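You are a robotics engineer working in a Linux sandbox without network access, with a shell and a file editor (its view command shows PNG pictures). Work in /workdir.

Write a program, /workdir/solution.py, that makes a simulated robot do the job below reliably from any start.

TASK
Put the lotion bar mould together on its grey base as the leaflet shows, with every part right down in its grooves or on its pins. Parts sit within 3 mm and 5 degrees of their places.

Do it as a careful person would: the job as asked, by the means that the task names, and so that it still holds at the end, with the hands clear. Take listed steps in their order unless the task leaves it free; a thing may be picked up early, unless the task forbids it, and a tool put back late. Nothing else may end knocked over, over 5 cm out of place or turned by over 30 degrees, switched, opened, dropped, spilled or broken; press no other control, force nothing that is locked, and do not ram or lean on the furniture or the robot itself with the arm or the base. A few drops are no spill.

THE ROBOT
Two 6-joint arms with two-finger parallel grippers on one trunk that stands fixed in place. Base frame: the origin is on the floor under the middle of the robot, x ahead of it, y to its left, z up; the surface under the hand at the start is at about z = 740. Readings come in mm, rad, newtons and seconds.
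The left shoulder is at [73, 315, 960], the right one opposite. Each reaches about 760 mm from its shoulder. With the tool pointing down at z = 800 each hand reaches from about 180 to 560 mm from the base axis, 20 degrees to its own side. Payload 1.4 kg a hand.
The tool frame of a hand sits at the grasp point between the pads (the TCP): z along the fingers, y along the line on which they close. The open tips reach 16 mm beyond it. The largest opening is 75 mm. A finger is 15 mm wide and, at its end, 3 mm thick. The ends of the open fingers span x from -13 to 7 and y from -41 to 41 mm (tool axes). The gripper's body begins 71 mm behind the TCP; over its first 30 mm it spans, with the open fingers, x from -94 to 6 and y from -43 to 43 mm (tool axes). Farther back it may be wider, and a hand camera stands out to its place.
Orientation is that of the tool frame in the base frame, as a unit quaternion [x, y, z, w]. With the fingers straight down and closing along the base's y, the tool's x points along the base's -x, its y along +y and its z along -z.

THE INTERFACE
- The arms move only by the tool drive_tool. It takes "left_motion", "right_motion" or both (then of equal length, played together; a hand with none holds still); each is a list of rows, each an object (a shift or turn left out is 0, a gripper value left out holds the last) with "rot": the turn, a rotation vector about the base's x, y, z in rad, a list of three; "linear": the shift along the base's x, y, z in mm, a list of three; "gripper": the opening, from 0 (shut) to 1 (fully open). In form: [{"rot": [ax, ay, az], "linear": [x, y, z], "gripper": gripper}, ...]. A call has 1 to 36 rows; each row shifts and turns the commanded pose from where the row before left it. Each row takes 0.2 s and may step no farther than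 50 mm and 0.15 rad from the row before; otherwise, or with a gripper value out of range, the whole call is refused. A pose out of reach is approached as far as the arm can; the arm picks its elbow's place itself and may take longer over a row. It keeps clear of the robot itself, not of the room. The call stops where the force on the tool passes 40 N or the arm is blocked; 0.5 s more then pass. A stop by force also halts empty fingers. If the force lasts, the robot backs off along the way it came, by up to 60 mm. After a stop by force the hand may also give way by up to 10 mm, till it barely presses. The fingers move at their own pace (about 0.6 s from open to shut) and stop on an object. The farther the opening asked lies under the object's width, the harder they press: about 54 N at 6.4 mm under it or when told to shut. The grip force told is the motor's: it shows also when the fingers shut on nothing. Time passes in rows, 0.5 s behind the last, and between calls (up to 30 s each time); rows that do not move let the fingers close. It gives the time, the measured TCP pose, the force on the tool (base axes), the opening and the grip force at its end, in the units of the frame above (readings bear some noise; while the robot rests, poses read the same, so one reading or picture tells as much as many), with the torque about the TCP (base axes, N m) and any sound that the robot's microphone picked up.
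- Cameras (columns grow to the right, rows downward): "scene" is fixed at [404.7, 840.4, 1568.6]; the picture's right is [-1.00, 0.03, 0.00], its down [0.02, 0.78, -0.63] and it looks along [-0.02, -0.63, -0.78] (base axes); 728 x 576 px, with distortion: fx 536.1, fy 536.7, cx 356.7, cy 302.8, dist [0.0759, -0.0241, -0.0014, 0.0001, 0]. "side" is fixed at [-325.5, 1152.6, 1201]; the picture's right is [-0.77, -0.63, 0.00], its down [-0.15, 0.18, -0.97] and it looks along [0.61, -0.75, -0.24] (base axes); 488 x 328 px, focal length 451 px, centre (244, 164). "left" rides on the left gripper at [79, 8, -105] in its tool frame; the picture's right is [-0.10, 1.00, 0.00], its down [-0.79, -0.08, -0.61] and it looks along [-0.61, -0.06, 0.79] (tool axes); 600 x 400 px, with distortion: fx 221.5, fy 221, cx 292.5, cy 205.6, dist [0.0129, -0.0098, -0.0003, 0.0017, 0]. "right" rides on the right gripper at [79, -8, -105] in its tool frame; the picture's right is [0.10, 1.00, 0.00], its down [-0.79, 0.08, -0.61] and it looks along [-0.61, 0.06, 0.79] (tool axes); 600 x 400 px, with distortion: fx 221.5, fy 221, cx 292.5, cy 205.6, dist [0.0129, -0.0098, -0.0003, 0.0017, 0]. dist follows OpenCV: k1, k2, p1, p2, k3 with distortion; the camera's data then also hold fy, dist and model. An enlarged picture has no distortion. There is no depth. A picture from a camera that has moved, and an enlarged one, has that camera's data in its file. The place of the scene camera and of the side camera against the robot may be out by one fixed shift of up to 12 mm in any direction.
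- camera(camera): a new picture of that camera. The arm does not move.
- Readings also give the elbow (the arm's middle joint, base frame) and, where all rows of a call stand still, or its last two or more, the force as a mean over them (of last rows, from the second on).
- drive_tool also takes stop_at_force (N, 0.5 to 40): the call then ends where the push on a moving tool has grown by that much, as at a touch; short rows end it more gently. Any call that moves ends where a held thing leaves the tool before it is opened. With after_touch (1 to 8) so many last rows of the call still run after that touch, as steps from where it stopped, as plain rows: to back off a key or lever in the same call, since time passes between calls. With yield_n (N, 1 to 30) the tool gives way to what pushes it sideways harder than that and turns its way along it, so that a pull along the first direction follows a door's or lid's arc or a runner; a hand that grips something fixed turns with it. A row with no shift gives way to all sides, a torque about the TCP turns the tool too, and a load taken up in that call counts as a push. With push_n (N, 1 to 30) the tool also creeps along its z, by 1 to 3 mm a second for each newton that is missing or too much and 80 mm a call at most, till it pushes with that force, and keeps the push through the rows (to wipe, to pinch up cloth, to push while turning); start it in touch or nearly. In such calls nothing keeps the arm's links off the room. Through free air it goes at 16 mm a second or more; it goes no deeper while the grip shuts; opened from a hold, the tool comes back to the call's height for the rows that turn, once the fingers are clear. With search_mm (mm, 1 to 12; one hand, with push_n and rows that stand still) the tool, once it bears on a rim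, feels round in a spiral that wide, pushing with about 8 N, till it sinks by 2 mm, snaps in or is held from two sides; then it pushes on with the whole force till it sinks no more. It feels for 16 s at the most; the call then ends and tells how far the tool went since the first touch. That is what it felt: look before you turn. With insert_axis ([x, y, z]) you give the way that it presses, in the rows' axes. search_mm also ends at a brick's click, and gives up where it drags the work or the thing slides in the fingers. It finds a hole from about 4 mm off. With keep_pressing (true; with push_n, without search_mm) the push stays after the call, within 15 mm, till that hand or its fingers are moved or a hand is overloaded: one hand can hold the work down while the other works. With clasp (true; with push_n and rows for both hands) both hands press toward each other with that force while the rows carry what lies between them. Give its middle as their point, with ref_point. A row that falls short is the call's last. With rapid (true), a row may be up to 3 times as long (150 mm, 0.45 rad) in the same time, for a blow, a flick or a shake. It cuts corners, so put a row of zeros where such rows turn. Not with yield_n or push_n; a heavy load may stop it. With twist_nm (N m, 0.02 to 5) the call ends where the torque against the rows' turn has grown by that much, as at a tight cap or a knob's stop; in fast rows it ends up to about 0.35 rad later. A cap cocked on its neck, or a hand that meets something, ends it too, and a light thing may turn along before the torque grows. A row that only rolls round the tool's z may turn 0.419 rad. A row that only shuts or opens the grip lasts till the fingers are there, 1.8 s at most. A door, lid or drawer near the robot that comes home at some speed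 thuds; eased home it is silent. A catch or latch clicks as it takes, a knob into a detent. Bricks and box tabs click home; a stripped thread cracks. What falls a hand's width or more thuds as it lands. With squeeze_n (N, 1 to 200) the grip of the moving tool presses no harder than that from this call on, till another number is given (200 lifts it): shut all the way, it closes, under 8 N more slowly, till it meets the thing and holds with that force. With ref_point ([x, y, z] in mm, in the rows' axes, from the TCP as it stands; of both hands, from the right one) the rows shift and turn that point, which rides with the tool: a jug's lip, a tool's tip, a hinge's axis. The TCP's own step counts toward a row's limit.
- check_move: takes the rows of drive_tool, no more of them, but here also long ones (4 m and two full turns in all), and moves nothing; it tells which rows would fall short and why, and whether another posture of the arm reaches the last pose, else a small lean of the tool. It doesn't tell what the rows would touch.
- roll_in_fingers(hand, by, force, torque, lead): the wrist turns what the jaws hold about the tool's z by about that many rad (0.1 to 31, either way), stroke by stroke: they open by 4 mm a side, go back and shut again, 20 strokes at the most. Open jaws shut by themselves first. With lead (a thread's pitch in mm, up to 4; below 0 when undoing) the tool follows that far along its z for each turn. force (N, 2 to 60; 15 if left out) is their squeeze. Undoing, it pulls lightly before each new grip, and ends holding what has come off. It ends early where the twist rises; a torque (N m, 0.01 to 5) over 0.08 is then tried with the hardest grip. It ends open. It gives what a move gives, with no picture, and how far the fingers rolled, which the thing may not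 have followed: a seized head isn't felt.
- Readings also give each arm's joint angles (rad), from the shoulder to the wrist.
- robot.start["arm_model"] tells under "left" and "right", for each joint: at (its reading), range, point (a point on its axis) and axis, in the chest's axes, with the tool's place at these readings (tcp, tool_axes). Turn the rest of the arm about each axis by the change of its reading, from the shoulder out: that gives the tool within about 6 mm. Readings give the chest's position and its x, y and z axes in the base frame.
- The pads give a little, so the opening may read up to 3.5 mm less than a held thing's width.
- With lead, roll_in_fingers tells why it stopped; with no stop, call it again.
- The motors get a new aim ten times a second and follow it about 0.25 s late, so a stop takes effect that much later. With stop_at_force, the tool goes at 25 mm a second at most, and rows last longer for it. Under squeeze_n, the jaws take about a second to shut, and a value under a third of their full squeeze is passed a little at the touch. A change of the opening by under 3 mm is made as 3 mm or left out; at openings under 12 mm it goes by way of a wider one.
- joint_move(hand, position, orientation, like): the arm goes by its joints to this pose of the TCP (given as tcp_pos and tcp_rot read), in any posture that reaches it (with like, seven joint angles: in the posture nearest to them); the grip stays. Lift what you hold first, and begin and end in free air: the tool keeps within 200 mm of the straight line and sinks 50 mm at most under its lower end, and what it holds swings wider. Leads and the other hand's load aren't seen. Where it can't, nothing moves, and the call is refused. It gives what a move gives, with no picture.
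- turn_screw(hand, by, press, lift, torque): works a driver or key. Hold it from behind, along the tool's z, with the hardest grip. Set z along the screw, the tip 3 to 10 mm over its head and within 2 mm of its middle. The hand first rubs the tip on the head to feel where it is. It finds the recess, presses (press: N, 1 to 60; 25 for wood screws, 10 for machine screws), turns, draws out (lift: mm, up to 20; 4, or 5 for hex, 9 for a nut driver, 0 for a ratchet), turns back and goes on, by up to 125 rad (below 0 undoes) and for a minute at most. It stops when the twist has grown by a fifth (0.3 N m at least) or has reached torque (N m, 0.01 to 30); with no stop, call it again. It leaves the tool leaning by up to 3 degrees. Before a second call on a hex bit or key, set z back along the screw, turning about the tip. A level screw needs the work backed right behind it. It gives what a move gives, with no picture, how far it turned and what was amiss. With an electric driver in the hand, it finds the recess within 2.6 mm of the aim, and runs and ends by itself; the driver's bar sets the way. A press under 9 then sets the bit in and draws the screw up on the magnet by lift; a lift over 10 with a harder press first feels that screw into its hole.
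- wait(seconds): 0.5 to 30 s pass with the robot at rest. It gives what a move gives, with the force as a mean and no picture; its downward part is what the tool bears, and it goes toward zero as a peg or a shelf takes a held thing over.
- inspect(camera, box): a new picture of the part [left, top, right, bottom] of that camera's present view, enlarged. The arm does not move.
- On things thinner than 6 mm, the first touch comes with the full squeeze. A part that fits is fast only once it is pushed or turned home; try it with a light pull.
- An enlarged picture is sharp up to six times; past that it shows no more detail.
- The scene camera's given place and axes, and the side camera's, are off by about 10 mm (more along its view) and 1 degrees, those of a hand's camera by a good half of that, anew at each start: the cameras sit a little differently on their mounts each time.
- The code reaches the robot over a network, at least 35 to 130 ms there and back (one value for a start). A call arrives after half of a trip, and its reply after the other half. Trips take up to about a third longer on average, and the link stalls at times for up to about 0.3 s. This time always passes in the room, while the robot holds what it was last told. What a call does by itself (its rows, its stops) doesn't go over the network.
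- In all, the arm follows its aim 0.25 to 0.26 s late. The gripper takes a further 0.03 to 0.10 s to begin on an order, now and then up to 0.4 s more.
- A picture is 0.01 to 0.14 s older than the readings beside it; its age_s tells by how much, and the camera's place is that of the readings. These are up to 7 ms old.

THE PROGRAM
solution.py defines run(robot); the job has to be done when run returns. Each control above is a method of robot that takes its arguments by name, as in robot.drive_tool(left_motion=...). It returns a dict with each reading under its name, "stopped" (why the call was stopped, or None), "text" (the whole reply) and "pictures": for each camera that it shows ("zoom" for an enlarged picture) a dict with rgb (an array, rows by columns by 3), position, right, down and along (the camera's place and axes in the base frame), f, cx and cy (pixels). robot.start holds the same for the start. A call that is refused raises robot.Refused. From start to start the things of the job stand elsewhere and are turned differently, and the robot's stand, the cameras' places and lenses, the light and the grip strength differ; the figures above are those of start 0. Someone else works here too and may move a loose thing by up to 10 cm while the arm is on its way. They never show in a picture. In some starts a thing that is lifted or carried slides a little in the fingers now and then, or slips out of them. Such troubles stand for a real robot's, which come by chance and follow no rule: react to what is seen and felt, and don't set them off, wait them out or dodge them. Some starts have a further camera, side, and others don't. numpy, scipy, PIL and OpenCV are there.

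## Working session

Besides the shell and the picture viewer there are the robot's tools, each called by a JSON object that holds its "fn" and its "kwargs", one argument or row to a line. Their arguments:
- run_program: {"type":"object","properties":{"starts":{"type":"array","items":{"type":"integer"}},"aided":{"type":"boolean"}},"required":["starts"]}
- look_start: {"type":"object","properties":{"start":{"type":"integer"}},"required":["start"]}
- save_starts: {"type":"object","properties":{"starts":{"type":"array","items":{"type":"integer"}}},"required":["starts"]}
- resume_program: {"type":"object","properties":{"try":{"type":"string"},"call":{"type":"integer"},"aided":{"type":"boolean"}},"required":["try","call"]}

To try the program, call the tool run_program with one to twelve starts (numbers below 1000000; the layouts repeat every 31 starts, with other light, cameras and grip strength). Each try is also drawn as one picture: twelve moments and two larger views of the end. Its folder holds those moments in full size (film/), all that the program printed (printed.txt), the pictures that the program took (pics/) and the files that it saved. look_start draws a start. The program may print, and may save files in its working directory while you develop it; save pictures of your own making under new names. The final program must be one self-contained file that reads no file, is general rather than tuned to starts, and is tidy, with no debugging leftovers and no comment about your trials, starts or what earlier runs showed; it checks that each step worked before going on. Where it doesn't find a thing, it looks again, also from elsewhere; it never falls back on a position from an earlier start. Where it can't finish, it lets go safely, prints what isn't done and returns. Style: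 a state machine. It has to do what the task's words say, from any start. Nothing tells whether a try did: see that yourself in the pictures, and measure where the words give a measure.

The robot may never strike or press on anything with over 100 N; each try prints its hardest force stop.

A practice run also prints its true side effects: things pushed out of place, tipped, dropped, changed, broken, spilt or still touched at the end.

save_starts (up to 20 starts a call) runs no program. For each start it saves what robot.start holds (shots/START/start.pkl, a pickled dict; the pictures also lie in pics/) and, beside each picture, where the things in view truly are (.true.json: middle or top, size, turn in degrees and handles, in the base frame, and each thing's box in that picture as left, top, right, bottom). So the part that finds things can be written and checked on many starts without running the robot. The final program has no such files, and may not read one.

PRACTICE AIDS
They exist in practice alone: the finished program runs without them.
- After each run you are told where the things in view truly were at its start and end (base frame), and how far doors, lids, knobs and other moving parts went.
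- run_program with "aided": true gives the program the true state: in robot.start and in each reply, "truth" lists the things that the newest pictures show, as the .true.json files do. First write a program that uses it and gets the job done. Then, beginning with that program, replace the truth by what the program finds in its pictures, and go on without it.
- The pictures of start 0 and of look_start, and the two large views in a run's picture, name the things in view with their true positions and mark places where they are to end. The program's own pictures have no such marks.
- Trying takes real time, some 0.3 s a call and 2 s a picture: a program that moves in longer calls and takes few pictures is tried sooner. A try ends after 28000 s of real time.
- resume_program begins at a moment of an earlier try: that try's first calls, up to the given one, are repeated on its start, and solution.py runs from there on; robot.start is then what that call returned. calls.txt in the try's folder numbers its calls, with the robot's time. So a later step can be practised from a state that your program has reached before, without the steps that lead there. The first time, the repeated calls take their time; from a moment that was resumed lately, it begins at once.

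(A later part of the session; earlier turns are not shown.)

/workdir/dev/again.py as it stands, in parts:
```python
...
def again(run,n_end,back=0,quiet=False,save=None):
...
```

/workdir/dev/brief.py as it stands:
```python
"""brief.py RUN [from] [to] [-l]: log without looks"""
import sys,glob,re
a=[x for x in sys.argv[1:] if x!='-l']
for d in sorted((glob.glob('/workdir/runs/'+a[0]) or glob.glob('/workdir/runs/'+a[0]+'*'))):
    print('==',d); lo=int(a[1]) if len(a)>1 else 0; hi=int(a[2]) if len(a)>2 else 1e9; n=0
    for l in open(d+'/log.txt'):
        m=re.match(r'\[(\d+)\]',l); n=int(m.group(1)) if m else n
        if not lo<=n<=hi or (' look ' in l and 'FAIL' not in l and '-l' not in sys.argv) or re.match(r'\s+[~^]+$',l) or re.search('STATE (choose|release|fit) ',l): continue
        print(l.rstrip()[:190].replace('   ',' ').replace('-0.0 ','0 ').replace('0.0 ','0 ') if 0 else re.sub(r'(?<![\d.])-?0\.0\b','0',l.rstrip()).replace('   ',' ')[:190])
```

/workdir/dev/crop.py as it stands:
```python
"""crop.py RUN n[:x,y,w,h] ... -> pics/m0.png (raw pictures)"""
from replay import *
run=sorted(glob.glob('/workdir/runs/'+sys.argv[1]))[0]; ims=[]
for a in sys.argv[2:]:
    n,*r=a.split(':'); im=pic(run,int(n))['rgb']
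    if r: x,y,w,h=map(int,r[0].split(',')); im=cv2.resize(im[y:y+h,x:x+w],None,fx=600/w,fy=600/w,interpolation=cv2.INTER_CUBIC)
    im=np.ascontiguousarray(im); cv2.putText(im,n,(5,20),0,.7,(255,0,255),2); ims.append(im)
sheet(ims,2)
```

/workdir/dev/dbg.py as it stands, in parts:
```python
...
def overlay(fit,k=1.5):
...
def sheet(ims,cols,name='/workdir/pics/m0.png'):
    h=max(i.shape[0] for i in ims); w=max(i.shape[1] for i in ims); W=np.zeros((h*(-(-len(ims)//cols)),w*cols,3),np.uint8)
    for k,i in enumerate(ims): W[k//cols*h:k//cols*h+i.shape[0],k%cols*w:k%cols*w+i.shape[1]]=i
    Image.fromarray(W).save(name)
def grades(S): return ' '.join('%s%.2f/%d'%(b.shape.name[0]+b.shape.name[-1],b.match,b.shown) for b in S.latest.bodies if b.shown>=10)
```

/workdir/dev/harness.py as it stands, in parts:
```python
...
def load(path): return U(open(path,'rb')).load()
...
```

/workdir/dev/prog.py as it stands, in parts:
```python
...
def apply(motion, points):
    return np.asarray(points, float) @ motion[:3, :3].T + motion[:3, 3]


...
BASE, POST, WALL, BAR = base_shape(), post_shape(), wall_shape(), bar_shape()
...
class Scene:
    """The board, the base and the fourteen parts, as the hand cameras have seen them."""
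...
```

```bash
cd /workdir && F='s/move to //; s/ hand (\([^|]*\)| [^ ]* \([^ ]*\) [^)]*)/ h \1\2/'; python3 dev/brief.py 028_start32 444 500 | sed -e "$F" | cut -c1-140;  python3 dev/brief.py 028_start35 416 440 | sed -e "$F" | cut -c1-140; python3 dev/brief.py 028_start36 160 290 | sed -e "$F" | cut -c1-140 | grep -v "17.[0-9] |.*got"; python3 dev/brief.py 028_start36 362 378 | sed -e "$F" | cut -c1-140; python3 dev/crop.py 028_start32 683 684
```

```text
== /workdir/runs/028_start32
[444] STATE route t=411 real=623
[450] (0.9 -0.4 53.5 | 0 -4.9 0.1) got (1.3 0 53.8 | 0.1 -4.6 0.5) h -16.3 0.2 42.3 -15.5 m0.77/143 Fz -0.7 bite 1.6 3.8
[453] (0.9 -0.5 43.5 | 0 -4.9 0.1) got (1.0 0 44.6 | 0 -4.6 0.3) h -16.3 0.2 42.3 -15.5 m0.74/140 Fz 1.2 bite 2.2 3.6
[456] (-0.7 -0.5 41.0 | 0 -4.0 0.1) got (-1.0 -0.9 40.8 | -0.2 -4.0 0.2) h -16.3 0.2 42.3 -15.5 m0.69/133 Fz 0.1 bite 4.2 1.7
[459] (-0.5 -0.4 34.2 | 0 -1.2 0.1) got (1.0 -0.1 31.1 | 0.1 -2.1 0.2) h -17.6 0.1 43.8 -14.5 m0.64/123 Fz -0.6 bite 2.5 3.6
[462] (0 0 -3.0 | 0 0 0) got (1.5 -0.8 2.8 | -0.1 -0.9 0) h -17.7 0.1 44.0 -14.2 m0.76/90 Fz 1.4 bite 1.7 3.8
[465] (0 0 -2.2 | 0 0 0) got (2.9 -1.1 2.8 | -0.4 -0.9 0.1) h -17.8 0.1 44.2 -14.0 m0.72/99 Fz 2.0 bite 0.3 4.7
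[468] (2.9 -1.1 48.3 | -0.4 -0.9 0.1) got (3.0 0.7 43.8 | -0.2 -0.7 0) h -18.0 0 44.4 -13.9 m0.66/131 Fz -0.6 bite -0.3 5.3
[471] (0.4 -0.2 53.5 | 0 -4.9 0.1) got (2.2 1.0 51.7 | 0.2 -4.6 0.2) h -18.0 0 44.3 -14.0 m0.73/140 Fz -1.0 bite 0.2 4.2
[474] (0.4 -0.2 53.5 | 0 -4.9 0.1) got (0.4 -0.8 52.4 | 0 -4.7 0.1) h -18.0 0 44.3 -14.0 m0.72/145 Fz -0.7 bite 1.9 2.4
[477] (0.4 -0.1 43.5 | 0 -4.9 0.2) got (1.1 -0.6 45.4 | -0.2 -5.0 0.1) h -18.0 0 44.3 -14.0 m0.72/135 Fz -0.3 bite 1.5 3.0
[480] (-0.1 -0.1 41.0 | 0 -4.0 0.2) got (0.8 0.5 41.9 | 0 -4.0 0.4) h -17.9 0 44.2 -14.0 m0.70/142 Fz -0.6 bite 1.7 2.9
[483] (0 -0.1 34.2 | 0 -1.2 0.2) got (1.0 0 34.7 | 0 -1.7 0.6) h -17.9 0 44.2 -14.0 m0.62/130 Fz -0.2 bite 1.7 3.1
[486] (0 0 -3.0 | 0 0 0) got (1.3 -0.6 3.2 | -0.3 -0.5 0.3) h -17.8 0 44.2 -13.9 m0.75/101 Fz 2.4 bite 1.4 3.2
[489] (0 0 -1.8 | 0 0 0) got (3.0 -0.5 3.0 | -0.5 -0.7 0.1) h -17.8 0 44.2 -13.9 m0.76/99 Fz 0.4 bite -0.2 4.4
[492] (3.0 -0.5 48.0 | -0.5 -0.7 0.1) got (4.3 0 47.1 | -0.4 -0.6 0.3) h -17.8 0 44.2 -13.9 m0.65/133 Fz -1.9 bite -2.0 6.4
[495] (0.1 0.1 53.5 | 0 -4.9 0.2) got (2.8 1.8 53.2 | -0.2 -4.7 0.5) h -17.8 0 44.2 -13.9 m0.72/141 Fz -1.0 bite -0.8 4.6
[498] (0 0.2 53.5 | 0 -4.9 0.3) got (-0.1 0.7 52.2 | 0 -4.7 0.3) h -17.8 0 44.2 -13.9 m0.73/143 Fz 0.4 bite 2.1 1.7
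== /workdir/runs/028_start35
[416] STATE route t=384 real=583
[422] (0.3 -0.5 53.5 | 0 -4.9 0.2) got (1.4 1.6 53.1 | 0 -4.8 0.5) h -19.6 0.1 40.4 -23.8 m0.87/187 Fz 0 bite 0.9 3.5
[425] (0.3 -0.6 53.5 | 0 -4.9 0.2) got (0.5 -0.5 53.3 | -0.1 -4.9 0.1) h -19.6 0.1 40.3 -23.8 m0.85/186 Fz -0.5 bite 1.7 2.6
[428] (0.3 -0.6 43.5 | 0 -4.9 0.2) got (0.2 -0.5 43.8 | -0.2 -4.9 0.1) h -19.6 0.1 40.3 -23.8 m0.80/175 Fz 0.1 bite 2.5 2.4
[431] (-0.3 -0.6 41.0 | 0 -4.0 0.2) got (-0.8 -1.4 40.5 | 0 -4.2 0) h -19.6 0.1 40.3 -23.7 m0.80/165 Fz -0.9 bite 3.4 1.5
[434] (-0.2 -0.5 34.2 | 0 -1.2 0.2) got (-0.4 -1.2 34.1 | 0.3 -1.3 0.1) h -19.6 0.1 40.3 -23.7 m0.77/155 Fz -0.2 bite 2.9 1.9
[437] (0 0 -3.0 | 0 0 0) got (-1.1 -1.0 0.8 | 0.3 -0.4 -0.1) h -19.5 0 40.4 -23.7 m0.72/90 Fz 1.1 bite 3.6 1.1
[440] (-1.1 -1.0 47.5 | 0.3 -0.4 -0.1) got (-0.1 -1.3 45.6 | 0.4 -0.2 0.1) h -19.6 0.1 40.3 -23.7 m0.82/180 Fz 0.8 bite 2.2 2.3
== /workdir/runs/028_start36
[166] STATE pick t=188 real=286 left corner post at (-28.1 392.0 0 | 0 0.1 0) seat (87.0 87.0 8.0 | 0 0 0) cost 3 approach (-8.2 0 47.9 | 0 
[179] STATE route t=204 real=302
[185] (1.0 1.0 27.1 | 4.0 -4.0 0) got (0.9 1.2 28.2 | 3.9 -4.0 0.5) h -8.5 0.1 47.4 -30.3 m0.84/463 Fz 0.8
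[191] (-1.5 -1.5 5.3 | 1.0 -1.0 0) got (0.3 -0.8 11.4 | 1.7 -1.9 0) h -8.4 0 47.4 -30.2 m0.85/485 Fz 0.4
[203] (-1.5 -1.5 5.3 | 1.0 -1.0 0) got (-0.8 0.3 10.5 | 2.2 -1.9 0) h -8.3 -0.1 47.4 -30.2 m0.88/472 Fz 0.3
[212] (-1.5 -1.5 5.3 | 1.0 -1.0 0) got (-0.2 -0.3 11.2 | 2.4 -2.4 -0.1) h -8.3 -0.1 47.4 -30.2 m0.88/484 Fz 1.6
[224] (-1.5 -1.5 5.3 | 1.0 -1.0 0) got (-0.4 -0.5 11.4 | 1.5 -1.4 -0.1) h -8.2 -0.1 47.4 -30.1 m0.87/481 Fz 0.8
[236] (-1.5 -1.5 5.3 | 1.0 -1.0 0) got (0 -0.9 11.8 | 1.8 -1.8 -0.2) h -8.2 -0.1 47.4 -30.2 m0.86/482 Fz 2.8
[248] (-1.5 -1.5 5.3 | 1.0 -1.0 0) got (1.2 -5.3 13.1 | 1.4 -2.1 -0.5) h -8.2 -0.1 47.3 -30.1 m0.77/497 Fz 0.9
[260] (-1.5 -1.5 5.3 | 1.0 -1.0 0) got (-0.3 -0.5 11.4 | 1.9 -1.6 0) h -8.2 -0.1 47.3 -30.1 m0.90/482 Fz 0.2
[272] (-1.5 -1.5 5.3 | 1.0 -1.0 0) got (-0.6 -0.1 11.1 | 2.1 -2.1 -0.1) h -8.2 -0.1 47.3 -30.1 m0.83/474 Fz 0
[281] (-1.5 -1.5 5.3 | 1.0 -1.0 0) got (-1.7 0.5 9.1 | 1.8 -1.3 0) h -8.2 -0.1 47.3 -30.1 m0.88/460 Fz 0
[284] (0 0 -3.0 | 0 0 0) got (-1.6 0.4 4.4 | 0.4 -0.1 0.1) h -8.2 -0.1 47.3 -30.1 m0.88/427 Fz 2.4
[287] (0 0 -0.6 | 0 0 0) got (-1.6 0.4 0.7 | -0.1 0.3 0.1) h -8.2 -0.1 47.3 -30.1 m0.81/398 Fz 1.3
== /workdir/runs/028_start36
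[362] (1.3 0 43.5 | 0 -4.9 0) got (-1.6 0.1 42.9 | -0.1 -4.2 0.3) h -45.3 0.2 36.9 -29.7 m0.85/178 Fz -1.5 bite 4.8 1.3
[365] (-0.5 -0.1 41.0 | 0 -4.0 0.1) got (-1.5 0.1 40.3 | -0.2 -3.9 0.2) h -45.2 0.2 36.8 -29.7 m0.74/197 Fz -0.4 bite 4.9 1.4
[368] (-0.3 -0.1 34.2 | 0 -1.2 0.1) got (0.4 0.2 38.9 | -0.3 -2.1 0.5) h -45.1 0.3 36.8 -29.7 m0.80/209 Fz 0.4 bite 2.9 3.4
[371] (-0.3 -0.1 34.2 | 0 -1.2 0.1) got (0.2 1.8 34.1 | -0.1 -1.2 0.3) h -45.0 0.3 36.8 -29.7 m0.87/199 Fz 0.4 bite 3.1 3.2
[374] (0 0 -3.0 | 0 0 0) got (-1.7 0.4 1.7 | -0.2 -0.2 0.1) h -44.9 0.3 36.9 -29.6 m0.84/42 Fz 1.5 bite 5.6 1.1
[377] (-1.7 0.4 47.3 | -0.2 -0.2 0.1) got (-2.3 1.8 45.4 | 0 -0.1 0.2) h -45.0 0.3 36.9 -29.6 m0.57/239 Fz -2.1 bite 5.3 0.8
```

View /workdir/pics/m0.png

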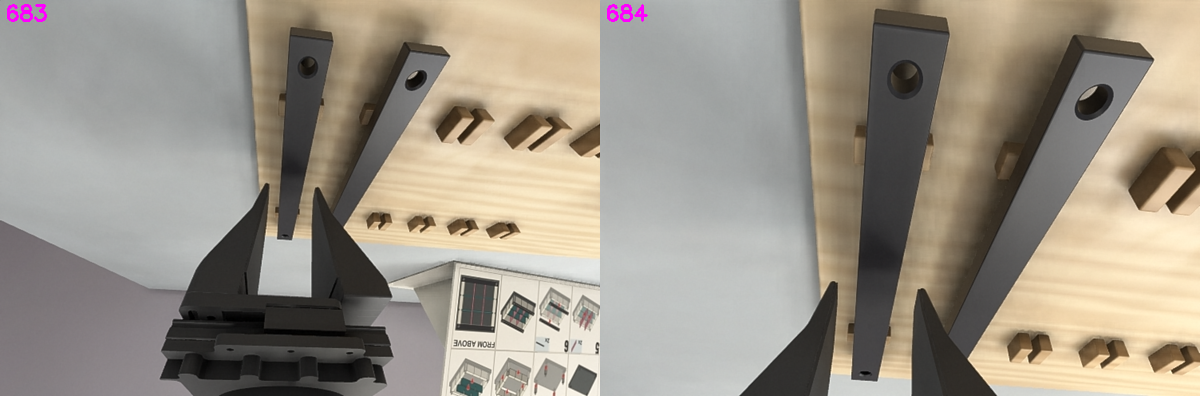

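```bash
cd /workdir/dev && cat > /tmp/t1.py <<'E'
import sys; sys.path.insert(0,'/workdir/dev')
from again import *
f=Scene.fit; ims=[]
def g(S):
    r=f(S); print('  fit',r,harness.grades(S)); ims.append(np.concatenate([i[:390,:590] for i in overlay(S.latest,1.0)],1)); return r
Scene.fit=g
again('028_start32',684); sheet([ims[0],ims[-4],ims[-1]],1)
E
python3 /tmp/t1.py
```

```text
  fit True be0.95/41 bd0.71/933 lr0.64/110 lr0.99/207
was [681] look r  be0.95/41 bd0.71/937 lr0.69/112 lr0.99/207
now [681] look r  be0.95/41 bd0.71/933 lr0.64/110 lr0.99/207 0.1s
  fit False bd0.33/787 lr0.16/117 lr0.50/373
  fit False bd0.20/792 lr0.58/123 lr0.31/385
  fit False bd0.20/794 lr0.58/181 lr0.09/389
  fit False bd0.30/788 lr0.78/182 lr0.02/388
was [684] look r FAIL be0.95/41 bd0.71/937 lr0.69/112 lr0.99/207
now [684] look r FAIL be0.95/41 bd0.71/933 lr0.64/110 lr0.99/207 0.7s
Trouble in state pick: the pictures do not match the kit
```

View /workdir/pics/m0.png

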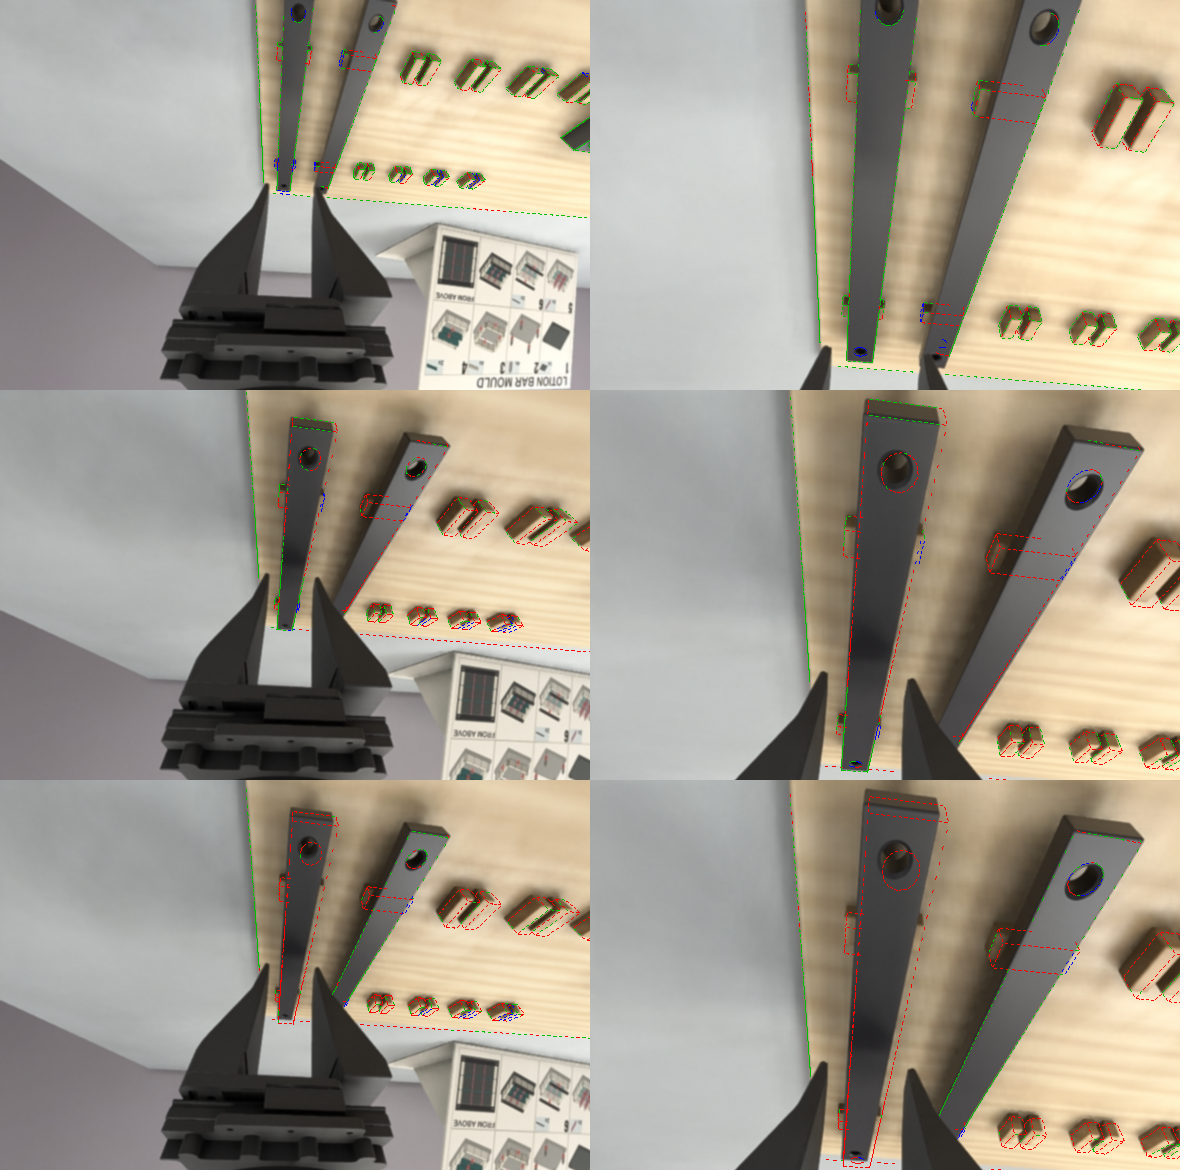

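```bash
cd /workdir/dev && cat > /tmp/t2.py <<'E'
import sys; sys.path.insert(0,'/workdir/dev')
from replay import *
class R: Refused=KeyError
harness.RB=R
for run in sorted(glob.glob('/workdir/runs/'+sys.argv[1])):
    last={}
    for f in sorted(glob.glob(run+'/ck/*_choose.pkl')):
        S=harness.load(f).scene
        for k,p in enumerate(S.parts):
            if p.parent is S.board and not p.lost:
                z=apply(p.local,p.shape.corners)[:,2].min()-(8.4 if p.shape is BAR else 0)
                if abs(z)>1.5 and abs(z-last.get(k,0))>1: print(run[-11:],f.split('/')[-1][:4],p.shape.name,k,'low %.1f'%z,harness.vec(p.local),'m%.2f/%d'%(p.match,p.shown)); last[k]=z
E
python3 /tmp/t2.py '02[78]*' | head -50
```

```text
027_start16 0304 lock bar 12 low -8.4 (-0.7 -337.6 1.9 | -0.3 -1.2 -1.1) m0.63/19
027_start16 0434 lock bar 12 low -11.9 (-1.3 -334.5 -2.6 | 2.3 0.4 -0.5) m0.00/0
027_start22 0048 wall 6 low -2.1 (63.9 160.0 -1.0 | 1.4 -0.6 179.3) m0.69/14
027_start22 0122 lock bar 12 low -6.6 (0.0 -337.0 1.6 | 0.2 -0.0 -0.1) m1.00/3
027_start22 0212 lock bar 12 low -4.7 (-0.2 -338.7 6.1 | 0.8 1.5 1.6) m0.96/6
027_start25 0015 wall 4 low -7.0 (-58.6 429.1 0.1 | -3.7 4.2 88.8) m0.79/22
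027_start25 0095 wall 4 low -8.4 (-58.5 428.7 -0.5 | -4.6 4.2 88.7) m0.00/0
027_start28 0015 wall 6 low -3.1 (-80.1 415.2 -2.4 | 2.3 1.4 83.5) m0.71/53
027_start29 0482 lock bar 12 low -6.5 (-0.4 -337.4 1.8 | -0.4 0.0 -0.0) m0.00/0
027_start30 0015 wall 6 low -9.5 (-109.4 421.9 -8.8 | 1.2 0.7 114.5) m0.78/33
027_start30 0101 wall 6 low -4.4 (-104.0 406.5 -3.9 | -3.0 -4.3 113.4) m0.00/0
027_start30 0110 wall 6 low -2.6 (-109.5 407.3 -2.6 | 0.1 -0.0 113.6) m0.93/28
028_start32 0087 lock bar 12 low -9.0 (0.3 -338.6 2.5 | 1.7 -1.8 -0.3) m0.64/17
028_start32 0128 lock bar 12 low -13.7 (1.0 -337.5 -4.0 | 9.2 -0.1 0.2) m1.00/2
028_start32 0206 lock bar 12 low -15.2 (2.4 -339.2 -5.6 | 8.6 -0.0 0.0) m0.12/2
028_start32 0586 lock bar 12 low -18.0 (3.2 -339.9 -6.6 | 15.8 0.5 -0.4) m0.00/0
028_start32 0638 lock bar 12 low -22.2 (3.3 -333.6 -11.5 | 14.0 0.1 -0.7) m0.00/0
028_start32 0694 lock bar 12 low -19.9 (4.9 -332.6 -9.0 | 12.3 0.5 0.0) m0.35/33
028_start32 0726 lock bar 12 low -18.1 (6.9 -333.4 -6.2 | 17.6 -1.2 -4.1) m0.44/32
028_start32 0778 lock bar 12 low -6.9 (1.0 -336.1 3.6 | 2.6 1.1 1.0) m0.00/0
028_start33 0034 wall 6 low -8.8 (-19.2 477.5 -8.9 | 0.2 -0.1 5.5) m0.00/233
028_start33 0572 lock bar 12 low -6.8 (-0.2 -337.3 1.5 | -0.3 0.0 -0.1) m0.00/0
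028_start33 0612 lock bar 12 low -10.4 (-3.3 -339.9 0.1 | -6.2 1.0 -2.2) m0.77/30
028_start34 0034 wall 6 low -9.4 (-65.2 490.7 -9.4 | 0.2 0.8 144.2) m0.01/172
028_start35 0095 lock bar 12 low -6.3 (-0.3 -337.5 2.2 | 0.2 -0.2 -0.1) m1.00/4
028_start35 0132 lock bar 12 low -9.2 (-0.2 -337.8 1.5 | 0.6 -1.4 1.3) m0.31/14
028_start35 0396 lock bar 12 low -10.9 (1.2 -334.6 -0.7 | 0.3 -1.2 1.5) m0.57/12
028_start37 0028 wall 6 low -9.0 (38.4 493.5 32.9 | 10.1 179.6 0.4) m0.20/160
028_start37 0099 lock bar 12 low -6.5 (-0.4 -337.3 1.8 | 0.2 -0.1 -0.0) m1.00/3
028_start37 0182 lock bar 12 low -9.2 (0.1 -337.7 1.3 | 0.1 -1.3 1.8) m0.43/15
028_start37 0415 lock bar 12 low -8.0 (-1.1 -333.1 1.3 | -1.1 -0.6 0.9) m0.43/17
028_start56 0015 wall 6 low -3.2 (-73.7 141.1 0.0 | -15.3 -2.4 10.4) m0.44/25
028_start56 0015 wall 7 low -6.2 (-58.5 429.1 0.6 | -3.9 3.7 89.3) m0.82/24
028_start56 0048 wall 4 low 1.8 (-2.4 291.0 2.6 | -0.6 0.6 0.6) m0.67/6
028_start56 0089 wall 7 low -8.4 (-58.8 428.4 -0.3 | -4.6 4.5 88.5) m0.00/0
028_start61 0450 lock bar 12 low -6.9 (-0.0 -337.3 1.5 | -0.9 0.0 -0.2) m0.00/0
028_start61 0542 lock bar 12 low -3.1 (4.5 -343.1 6.4 | -1.2 0.7 -0.7) m0.00/0
```

```bash
cd /workdir && wc -l src/*.py && cat src/a_geometry.py src/d_filter.py
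```

```text
   251 src/a_geometry.py
    67 src/b_kin.py
   183 src/c_vision.py
   245 src/d_filter.py
   198 src/e_arm.py
   425 src/f_scene.py
   282 src/g_plan.py
   409 src/h_skills.py
   306 src/i_machine.py
  2366 total
"""Puts the lotion bar mould together: posts, walls, teal dividers, pink dividers, lock bars.

The hand cameras do all the sensing. Edge models of the kit are fitted to their pictures,
and one Kalman filter holds the poses of all parts along with the errors of both arms.
A state machine (class Assembly, at the end) plans, picks, fits and checks part after part.
Lengths are in mm; angles are in rad, or in degrees where a name or a docstring says so.
"""
import contextlib
import copy
import functools
import itertools
from collections import namedtuple

import cv2
import numpy as np
from scipy.spatial import cKDTree
from scipy.spatial.transform import Rotation

DEG = np.pi / 180


class Trouble(Exception):
    """A step did not work; the state machine decides what to do about it."""


# ------------------------------------------------------------------ rigid motions (4 x 4)

def pose(position=(0, 0, 0), turn=(0, 0, 0)):
    result = np.eye(4)
    result[:3, :3] = cv2.Rodrigues(np.array(turn, float))[0]
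    result[:3, 3] = position
    return result


def shift(x=0.0, y=0.0, z=0.0):
    return pose((x, y, z))


def turned(x=0.0, y=0.0, z=0.0):
    """A turn by a rotation vector given in degrees."""
    return pose(turn=(x * DEG, y * DEG, z * DEG))


def inverse(motion):
    result = np.eye(4)
    result[:3, :3] = motion[:3, :3].T
    result[:3, 3] = -motion[:3, 3] @ motion[:3, :3]
    return result


def apply(motion, points):
    return np.asarray(points, float) @ motion[:3, :3].T + motion[:3, 3]


def turn_of(motion):
    return cv2.Rodrigues(np.ascontiguousarray(motion[:3, :3]))[0].ravel()


def angle_of(motion):
    return np.linalg.norm(turn_of(motion))


def heading_of(motion):
    """The direction of the x axis seen from above, in degrees."""
    return np.arctan2(motion[1, 0], motion[0, 0]) / DEG


def blend(first, second, share):
    step = inverse(first) @ second
    return first @ pose(step[:3, 3] * share, turn_of(step) * share)


def gap_between(first, second, points):
    """How far apart two poses put some points, at the most."""
    return np.linalg.norm(apply(first, points) - apply(second, points), axis=-1).max()


def skew(v):
    return np.array([[0, -v[2], v[1]], [v[2], 0, -v[0]], [-v[1], v[0], 0]])


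def adjoint(motion):
    """Carries a twist (shift, turn) from a frame's own axes into those of its surroundings."""
    result = np.zeros((6, 6))
    result[:3, :3] = result[3:, 3:] = motion[:3, :3]
    result[:3, 3:] = skew(motion[:3, 3]) @ motion[:3, :3]
    return result


def angle_about(axis, first, second):
    return np.arctan2(axis @ skew(first) @ second, first @ second - (first @ axis) * (second @ axis))


def spread(mm, degrees):
    """Standard deviations of a twist; each argument is one number or three."""
    return np.r_[np.broadcast_to(mm, 3), np.broadcast_to(degrees, 3) * DEG]


# ------------------------------------------------------------------ the kit
# A part's frame lies in the middle of its underside, with x along it and z up.

TABLE_HEIGHT, BOARD_HEIGHT = 740.0, 9.0
BASE_HALF, BASE_TOP = 102.0, 20.0
SOCKET_AT, SOCKET_HALF, SOCKET_FLOOR = 87.0, 8.6, 8.0
POST_HALF, POST_TOP, PIN_TOP, PIN_RADIUS = 7.9, 54.0, 67.0, 3.1
WALL_HALF, WALL_HEIGHT, GROOVE_AT = 7.9, 42.0, 27.0
RIM = BASE_TOP + WALL_HEIGHT
BEVEL = 0.22  # rounded edges show this far inside the faces


def box(x, y, z):
    """Lower and upper corner from three ranges; a single number r stands for (-r, r)."""
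    return np.array([sorted(r) if np.ndim(r) else (-r, r) for r in (x, y, z)], float).T


def prism_edges(outline, low, high):
    edges = []
    for a, b in zip(outline, np.roll(outline, -1, 0)):
        edges += [[(*a, high), (*b, high)], [(*a, low), (*a, high)], [(*a, low), (*b, low)]]
    return edges


def box_edges(corners):
    (x0, y0, z0), (x1, y1, z1) = corners
    return prism_edges([(x0, y0), (x1, y0), (x1, y1), (x0, y1)], z0, z1)


def ring_edges(x, radius, z):
    points = [(x + radius * np.cos(a), radius * np.sin(a), z) for a in np.linspace(0, 2 * np.pi, 13)]
    return [[a, b] for a, b in zip(points, points[1:])]


def mirrored(quarter):
    """A whole outline from its part in the first quadrant."""
    quarter = np.array(quarter, float)
    return np.r_[quarter, (quarter * (-1, 1))[::-1], -quarter, (quarter * (1, -1))[::-1]]


class Shape:
    """Edges to look for in pictures, and boxes that fill the solid."""

    def __init__(self, name, edges, boxes, headings=(0, 180), two_sided=False):
        self.name = name
        self.edges = np.array(edges, float).reshape(-1, 2, 3)
        self.boxes = np.array(boxes, float).reshape(-1, 2, 3)
        points = np.r_[self.edges, self.boxes].reshape(-1, 3)
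        self.low, self.high = points.min(0), points.max(0)
        self.middle = (self.low + self.high) / 2
        self.axis = np.eye(3)[(self.high - self.low).argmax()]
        self.upside_down = shift(z=2 * self.middle[2]) @ turned(180)
        self.symmetries = [turned(z=heading) for heading in headings]
        self.symmetries += [turn @ self.upside_down for turn in self.symmetries] * two_sided
        self.corners = np.array(list(itertools.product(*zip(self.low, self.high))))
        reach = np.maximum((self.high - self.low) / 2 - 7, 0)
        self.core = self.middle + list(itertools.product(*(np.linspace(-r, r, int(r / 4) + 1) for r in reach)))

    def edges_from(self, eye):
        """The edges, along with the outline of a post's round pin as it shows to an eye."""
        if self is not POST:
            return self.edges
        aside = PIN_RADIUS * np.array([-eye[1], eye[0]]) / (np.linalg.norm(eye[:2]) + 1e-9)
        return np.r_[self.edges, [[(*side, POST_TOP + 0.5), (*side, PIN_TOP - 1.4)] for side in (aside, -aside)]]


SIGNS = list(itertools.product((-1, 1), repeat=2))
QUARTER_TURNS = (0, 90, 180, 270)


def base_shape():
    inner, outer = SOCKET_AT - SOCKET_HALF, SOCKET_AT + SOCKET_HALF
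    height = (BEVEL, BASE_TOP - BEVEL)
    edges = box_edges(box(BASE_HALF, BASE_HALF, height))
    for sx, sy in SIGNS:
        edges += box_edges(box((sx * inner, sx * outer), (sy * inner, sy * outer), (SOCKET_FLOOR, height[1])))
    boxes = [box(BASE_HALF, BASE_HALF, (0, SOCKET_FLOOR)), box(inner, BASE_HALF, height),
             box(BASE_HALF, inner, height)]
    for s in (-1, 1):
        lip = (s * outer, s * BASE_HALF)
        boxes += [box(lip, BASE_HALF, height), box(BASE_HALF, lip, height)]
    return Shape("base", edges, boxes, QUARTER_TURNS)


def post_shape():
    half, core, height = POST_HALF, 3.07, (BEVEL, POST_TOP - BEVEL)
    corner = [(core, core, 0), (half, core, 0), (half, half, 0), (core, half, 0), (core, core, 0)]
    outline = [point[:2] for quarter in QUARTER_TURNS for point in apply(turned(z=quarter), corner)]
    edges = prism_edges(outline, *height) + ring_edges(0, 1.75, PIN_TOP) + ring_edges(0, PIN_RADIUS, PIN_TOP - 1.4)
    boxes = [box(core, core, height), box(2.2, 2.2, (BEVEL, PIN_TOP - 1.4))]
    boxes += [box((sx * core, sx * half), (sy * core, sy * half), height) for sx, sy in SIGNS]
    return Shape("corner post", edges, boxes, QUARTER_TURNS)


def wall_shape():
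    tip, end, tongue, web, height = 82.25, 78.35, 2.27, 4.37, (BEVEL, WALL_HEIGHT - BEVEL)
    near, far = GROOVE_AT - 2.65, GROOVE_AT + 2.65
    outline = mirrored([(tip, tongue), (end, tongue), (end, WALL_HALF), (far, WALL_HALF), (far, web),
                        (near, web), (near, WALL_HALF)])
    boxes = [box(tip, tongue, height), box(end, web, height), box(near, WALL_HALF, height),
             box((far, end), WALL_HALF, height), box((-far, -end), WALL_HALF, height)]
    return Shape("wall", prism_edges(outline, *height), boxes, two_sided=True)


def divider_shape(name, slots_up):
    end, half, near, far = 81.85, 1.95, GROOVE_AT - 2.7, GROOVE_AT + 2.7
    back, slot, lip = (BEVEL, 20.45, WALL_HEIGHT - BEVEL) if slots_up else (WALL_HEIGHT - BEVEL, 21.55, BEVEL)
    side = [(end, back), (end, lip), (far, lip), (far, slot), (near, slot), (near, lip)]
    outline = side + [(-x, z) for x, z in side[::-1]]
    edges = np.array(prism_edges(outline, -half, half))[:, :, [0, 2, 1]]
    boxes = [box(end, half, (back, slot))]
    boxes += [box(x, half, (back, lip)) for x in (near, (far, end), (-far, -end))]
    return Shape(name, edges, boxes)


def bar_shape():
    solid = box(97.9, 8.87, (BEVEL, 10 - BEVEL))
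    holes = [edge for x in (-SOCKET_AT, SOCKET_AT) for z in solid[:, 2] for edge in ring_edges(x, 4.6, z)]
    return Shape("lock bar", box_edges(solid) + holes, [solid], two_sided=True)


BASE, POST, WALL, BAR = base_shape(), post_shape(), wall_shape(), bar_shape()
TEAL, PINK = divider_shape("teal divider", True), divider_shape("pink divider", False)

# Where the board's holders take the parts; the board's frame lies under the base's middle.
STOWED = ([(POST, shift(x, y)) for y in (344, 392) for x in (-28, 28)]
          + [(WALL, shift(y=147 + 49 * i)) for i in range(4)]
          + [(shape, shift(y=-147 - 48 * i)) for i, shape in enumerate((TEAL, PINK, TEAL, PINK))]
          + [(BAR, shift(0, y, 8.4)) for y in (-341, -391)])


def board_shape():
    solids = [box((-159.7, 129.3), 419.3, (-BOARD_HEIGHT, 0)), box(45.7, (326.3, 409.6), (0, 8.75))]
    for shape, place in STOWED:
        y = place[1, 3]
        if shape in (TEAL, PINK):
            solids += [box((sx * 50.8, sx * 68.8), (y + sy * 2.5, y + sy * 9.8), (0, 11.75)) for sx, sy in SIGNS]
        elif shape is BAR:
            solids += [box((s * 55.3, s * 64.5), (y - 12.7, y + 12.7), (0, 8.4)) for s in (-1, 1)]
    return Shape("board", [edge for solid in solids for edge in box_edges(solid)], solids, (0,))


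BOARD = board_shape()

# The leaflet's steps: the shape of the part, and its seats in the base's frame.
ACROSS = turned(z=90)
STEPS = [
    (POST, [shift(sx * SOCKET_AT, sy * SOCKET_AT, SOCKET_FLOOR) for sx, sy in SIGNS]),
    (WALL, [turned(z=side) @ shift(0, SOCKET_AT, BASE_TOP) for side in QUARTER_TURNS]),
    (TEAL, [shift(s * GROOVE_AT, 0, BASE_TOP) @ ACROSS for s in (1, -1)]),
    (PINK, [shift(0, s * GROOVE_AT, BASE_TOP) for s in (1, -1)]),
    (BAR, [shift(s * SOCKET_AT, 0, RIM) @ ACROSS for s in (1, -1)]),
]


# ------------------------------------------------------------------ what is known, and how well

class Belief:
    """The covariance of the errors of all frames; each frame owns some of its columns."""

    def __init__(self):
        self.frames = []
        self.covariance = np.zeros((0, 0))

    def enrol(self, frame, deviations):
        start = len(self.covariance)
        self.frames.append(frame)
        self.covariance = np.pad(self.covariance, (0, len(deviations)))
        columns = np.arange(start, len(self.covariance))
        self.loosen(columns, deviations)
        return columns

    def loosen(self, columns, deviations):
        self.covariance[columns, columns] += np.square(deviations)

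    def reset(self, columns, deviations):
        self.covariance[columns, :] = self.covariance[:, columns] = 0
        self.loosen(columns, deviations)

    def correct(self, step):
        for frame in self.frames:
            frame.correct(step[frame.columns])

    def after(self, information, covariance=None):
        covariance = self.covariance if covariance is None else covariance
        result = np.linalg.solve(np.eye(len(covariance)) + covariance @ information, covariance)
        return (result + result.T) / 2

    def observe(self, rows, errors, deviations):
        """Take in a measurement of rows @ (all errors)."""
        weighted = rows.T / np.square(deviations)
        self.covariance = self.after(weighted @ rows)
        self.correct(self.covariance @ weighted @ errors)

    def save(self):
        return self.covariance.copy(), [dict(vars(frame)) for frame in self.frames]

    def restore(self, saved):
        self.covariance = saved[0].copy()
        for frame, state in zip(self.frames, saved[1]):
            vars(frame).update(state)


class Frame:
    """An uncertain pose relative to a parent frame."""

    def __init__(self, belief, parent, local, deviations):
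        self.belief, self.parent, self.local = belief, parent, local
        self.columns = belief.enrol(self, deviations)

    def pose(self):
        return self.local if self.parent is None else self.parent.pose() @ self.local

    def jacobian(self):
        """The frame's twist in the world for a unit of each error."""
        result = np.zeros((6, len(self.belief.covariance))) if self.parent is None else self.parent.jacobian()
        result[:, self.columns] += adjoint(self.pose())
        return result

    def correct(self, step):
        self.local = self.local @ pose(step[:3], step[3:])

    def loosen(self, mm, degrees, axes=np.eye(4)):
        """Allow for a move along and about some axes, given in the frame's own."""
        root = adjoint(axes) * spread(mm, degrees)
        self.belief.covariance[np.ix_(self.columns, self.columns)] += root @ root.T

    def deviations(self):
        return np.sqrt(np.maximum(self.belief.covariance[self.columns, self.columns], 0))

    def put(self, parent, local, mm, degrees):
        self.parent, self.local = parent, local
        self.belief.reset(self.columns, spread(mm, degrees))

    def against(self, other):
        """The frame's twist against another one, in its own axes, for a unit of each error."""
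        return adjoint(inverse(self.pose())) @ (self.jacobian() - other.jacobian())

    def rattle(self, rest, mm, degrees, memory=0.9):
        """The frame may have moved anywhere within its play around a pose of rest."""
        self.local = blend(rest, self.local, memory)
        self.belief.covariance[self.columns, :] *= memory
        self.belief.covariance[:, self.columns] *= memory
        self.belief.loosen(self.columns, spread(mm, degrees) * np.sqrt(1 - memory ** 2))

    def rebase(self, parent, relabel=np.eye(4)):
        """Hang the frame on another parent, and turn its axes, without losing what is known."""
        place = self.pose() @ relabel
        change = np.eye(len(self.belief.covariance))
        change[self.columns] = adjoint(inverse(place)) @ (self.jacobian() - parent.jacobian())
        self.belief.covariance = change @ self.belief.covariance @ change.T
        self.parent, self.local = parent, inverse(parent.pose()) @ place


class Body(Frame):
    """A thing with a shape. After a look, shown counts its edge points in view,
    and match is the share of them that the pictures bear out."""

    def __init__(self, belief, shape, parent, local, deviations):
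        super().__init__(belief, parent, local, deviations)
        self.shape = shape
        self.shown, self.match = 0, 0.0
        self.lost, self.seat = False, None

    def in_view(self):
        return self.shown > 30

    def refuted(self):
        return self.in_view() and self.match < Fit.GOOD_MATCH


def agreement(bodies):
    """How many edge points of some bodies were in view, and the share of them that was borne out."""
    shown = sum(body.shown for body in bodies)
    return shown, sum(body.shown * body.match for body in bodies) / max(shown, 1e-9)


class Fit:
    """Brings the belief about some bodies into line with views that share a frame of reference."""

    GOOD_MATCH = 0.4
    PIXEL_NOISE = 0.6

    def __init__(self, belief, reference, views, bodies, screens=()):
        self.belief, self.reference, self.views, self.bodies = belief, reference, views, bodies
        self.screens = list(screens)
        self.rng = np.random.default_rng(0)
        self.moved = np.zeros(len(belief.covariance))
        self.left_open, self.borne_out = belief.covariance, None
        self._sample()

    def run(self, anchors):
        """Align the anchors as one piece, then each other body, then polish all together."""
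        others = [body for body in self.bodies if body not in anchors]
        for group in [anchors] + [[body] for body in others]:
            self._search(group)
        self._sample()
        for radius in (5, 4):
            self._polish(radius, self.bodies)
        self._grade()
        trusted = [body for body in self.bodies if body.match >= 0.8 * self.GOOD_MATCH]
        for radius in (3, 3):
            information = self._polish(radius, trusted)
        self._grade()
        self.belief.covariance = self.belief.after(information)

    def _places(self):
        to_reference = inverse(self.reference.pose())
        return [to_reference @ body.pose() for body in self.bodies + self.screens]

    def _sample(self):
        shapes, places = [body.shape for body in self.bodies + self.screens], self._places()
        self.samples = [Samples(view, shapes, places, len(self.bodies)) for view in self.views]

    def _relative(self, body):
        """The body's twist against the frame of reference, in that frame's axes, for a unit of each error."""
        return adjoint(inverse(self.reference.pose())) @ (body.jacobian() - self.reference.jacobian())

    def _move(self, step):
        self.belief.correct(step)
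        self.moved += step
        places = self._places()
        for samples in self.samples:
            samples.place(places)

    def _search(self, group):
        owners, narrowing = [self.bodies.index(body) for body in group], 1.0
        while True:
            chosen = [np.flatnonzero(np.isin(samples.owner, owners)) for samples in self.samples]
            count = sum(map(len, chosen))
            if count < 12:
                return
            chosen = [indices[::1 + count // 350] for indices in chosen]
            rows, normals = (np.concatenate([getattr(samples, name)[k] for samples, k in zip(self.samples, chosen)])
                             for name in ("rows", "normals"))
            across = crosswise(normals)
            weights = np.where(across, np.clip(0.5 * len(rows) / (across.sum() + 1), 1, 4), 1)
            relative = self._relative(group[0])
            root = np.linalg.cholesky(relative @ self.left_open @ relative.T + np.diag(spread(0.02, 0.01) ** 2))
            doubt = np.percentile(np.linalg.norm(rows @ root, axis=1), 80) * narrowing
            if doubt > 1:
                radius = int(min(60, 3 * doubt + 3))
                contrast = np.concatenate([s.contrast(radius, k) for s, k in zip(self.samples, chosen)])
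                offset = narrowing * best_offset(contrast, narrowing * rows @ root, weights, self.rng)
                self._move(self.left_open @ relative.T @ np.linalg.solve(root.T, offset))
            if doubt < 7:
                break
            narrowing *= 0.4
            self._sample()
        self.left_open = self.belief.after(relative.T @ rows.T @ rows @ relative / 25, self.left_open)

    def gather(self, name):
        return np.concatenate([getattr(samples, name) for samples in self.samples])

    def _match(self, radius):
        """For all points: the offset of the nearest edge, and how that edge stands out."""
        contrast = np.concatenate([samples.contrast(8) for samples in self.samples])
        offsets, heights = nearest_peaks(contrast[:, 8 - radius:9 + radius])
        return offsets, heights / np.minimum(1.5 + 2.5 * np.median(contrast, 1), 11)

    @staticmethod
    def _model_noise(shape, sight):
        """The covariance of what no number of edge points averages out: a body's pose, and its size."""
        distance = np.linalg.norm(sight) / 100
        noise = np.diag(np.r_[spread(0.06 * distance, 0.05), np.full(3, 0.1)] ** 2) * (16 if shape is BOARD else 1)
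        noise[:3, :3] += np.outer(sight, sight) * (0.001 * distance) ** 2
        return noise

    def _polish(self, radius, trusted):
        offsets, clearness = self._match(radius)
        weights = self.gather("weights") * np.clip(clearness / 1.5, 0, 1) ** 2 / (1 + (4 * offsets / radius) ** 2) ** 2
        owner, rows, points = self.gather("owner"), self.gather("rows"), self.gather("points")
        information, pull = np.zeros_like(self.belief.covariance), np.zeros_like(self.moved)
        for index, (body, place) in enumerate(zip(self.bodies, self._places())):
            own, shape = owner == index, body.shape
            if body in trusted and own.sum() >= 8:
                local = rows[own] @ adjoint(place)
                effects = np.c_[local, local[:, :3] * (points[own] - shape.middle) / (shape.high - shape.middle)]
                weighted = effects.T * weights[own] / self.PIXEL_NOISE ** 2
                noise = self._model_noise(shape, points[own].mean(0) - inverse(place)[:3, 3])
                weighted = np.linalg.solve(np.eye(9) + weighted @ effects @ noise, weighted)[:6]
                relative = body.against(self.reference)
                information += relative.T @ (weighted @ local) @ relative
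                pull += relative.T @ (weighted @ offsets[own])
        self._move(self.belief.after(information) @ (pull + information @ self.moved) - self.moved)
        return information

    def _grade(self):
        """Long edges also match a part that has slid along itself, so the others are judged apart."""
        offsets, clearness = self._match(3)
        self.borne_out = borne_out = (abs(offsets) < 1.2) & (clearness > 1)
        owner, weights = self.gather("owner"), self.gather("weights")
        for index, body in enumerate(self.bodies):
            own = owner == index
            across = np.sqrt(weights[own]) * np.concatenate([crosswise(s.normals[s.owner == index]) for s in self.samples])
            body.shown = weights[own].sum()
            body.match = min(weights[own] @ borne_out[own] / max(body.shown, 1e-9),
                             (across @ borne_out[own] + 2) / (across.sum() + 2) + 0.1)
```

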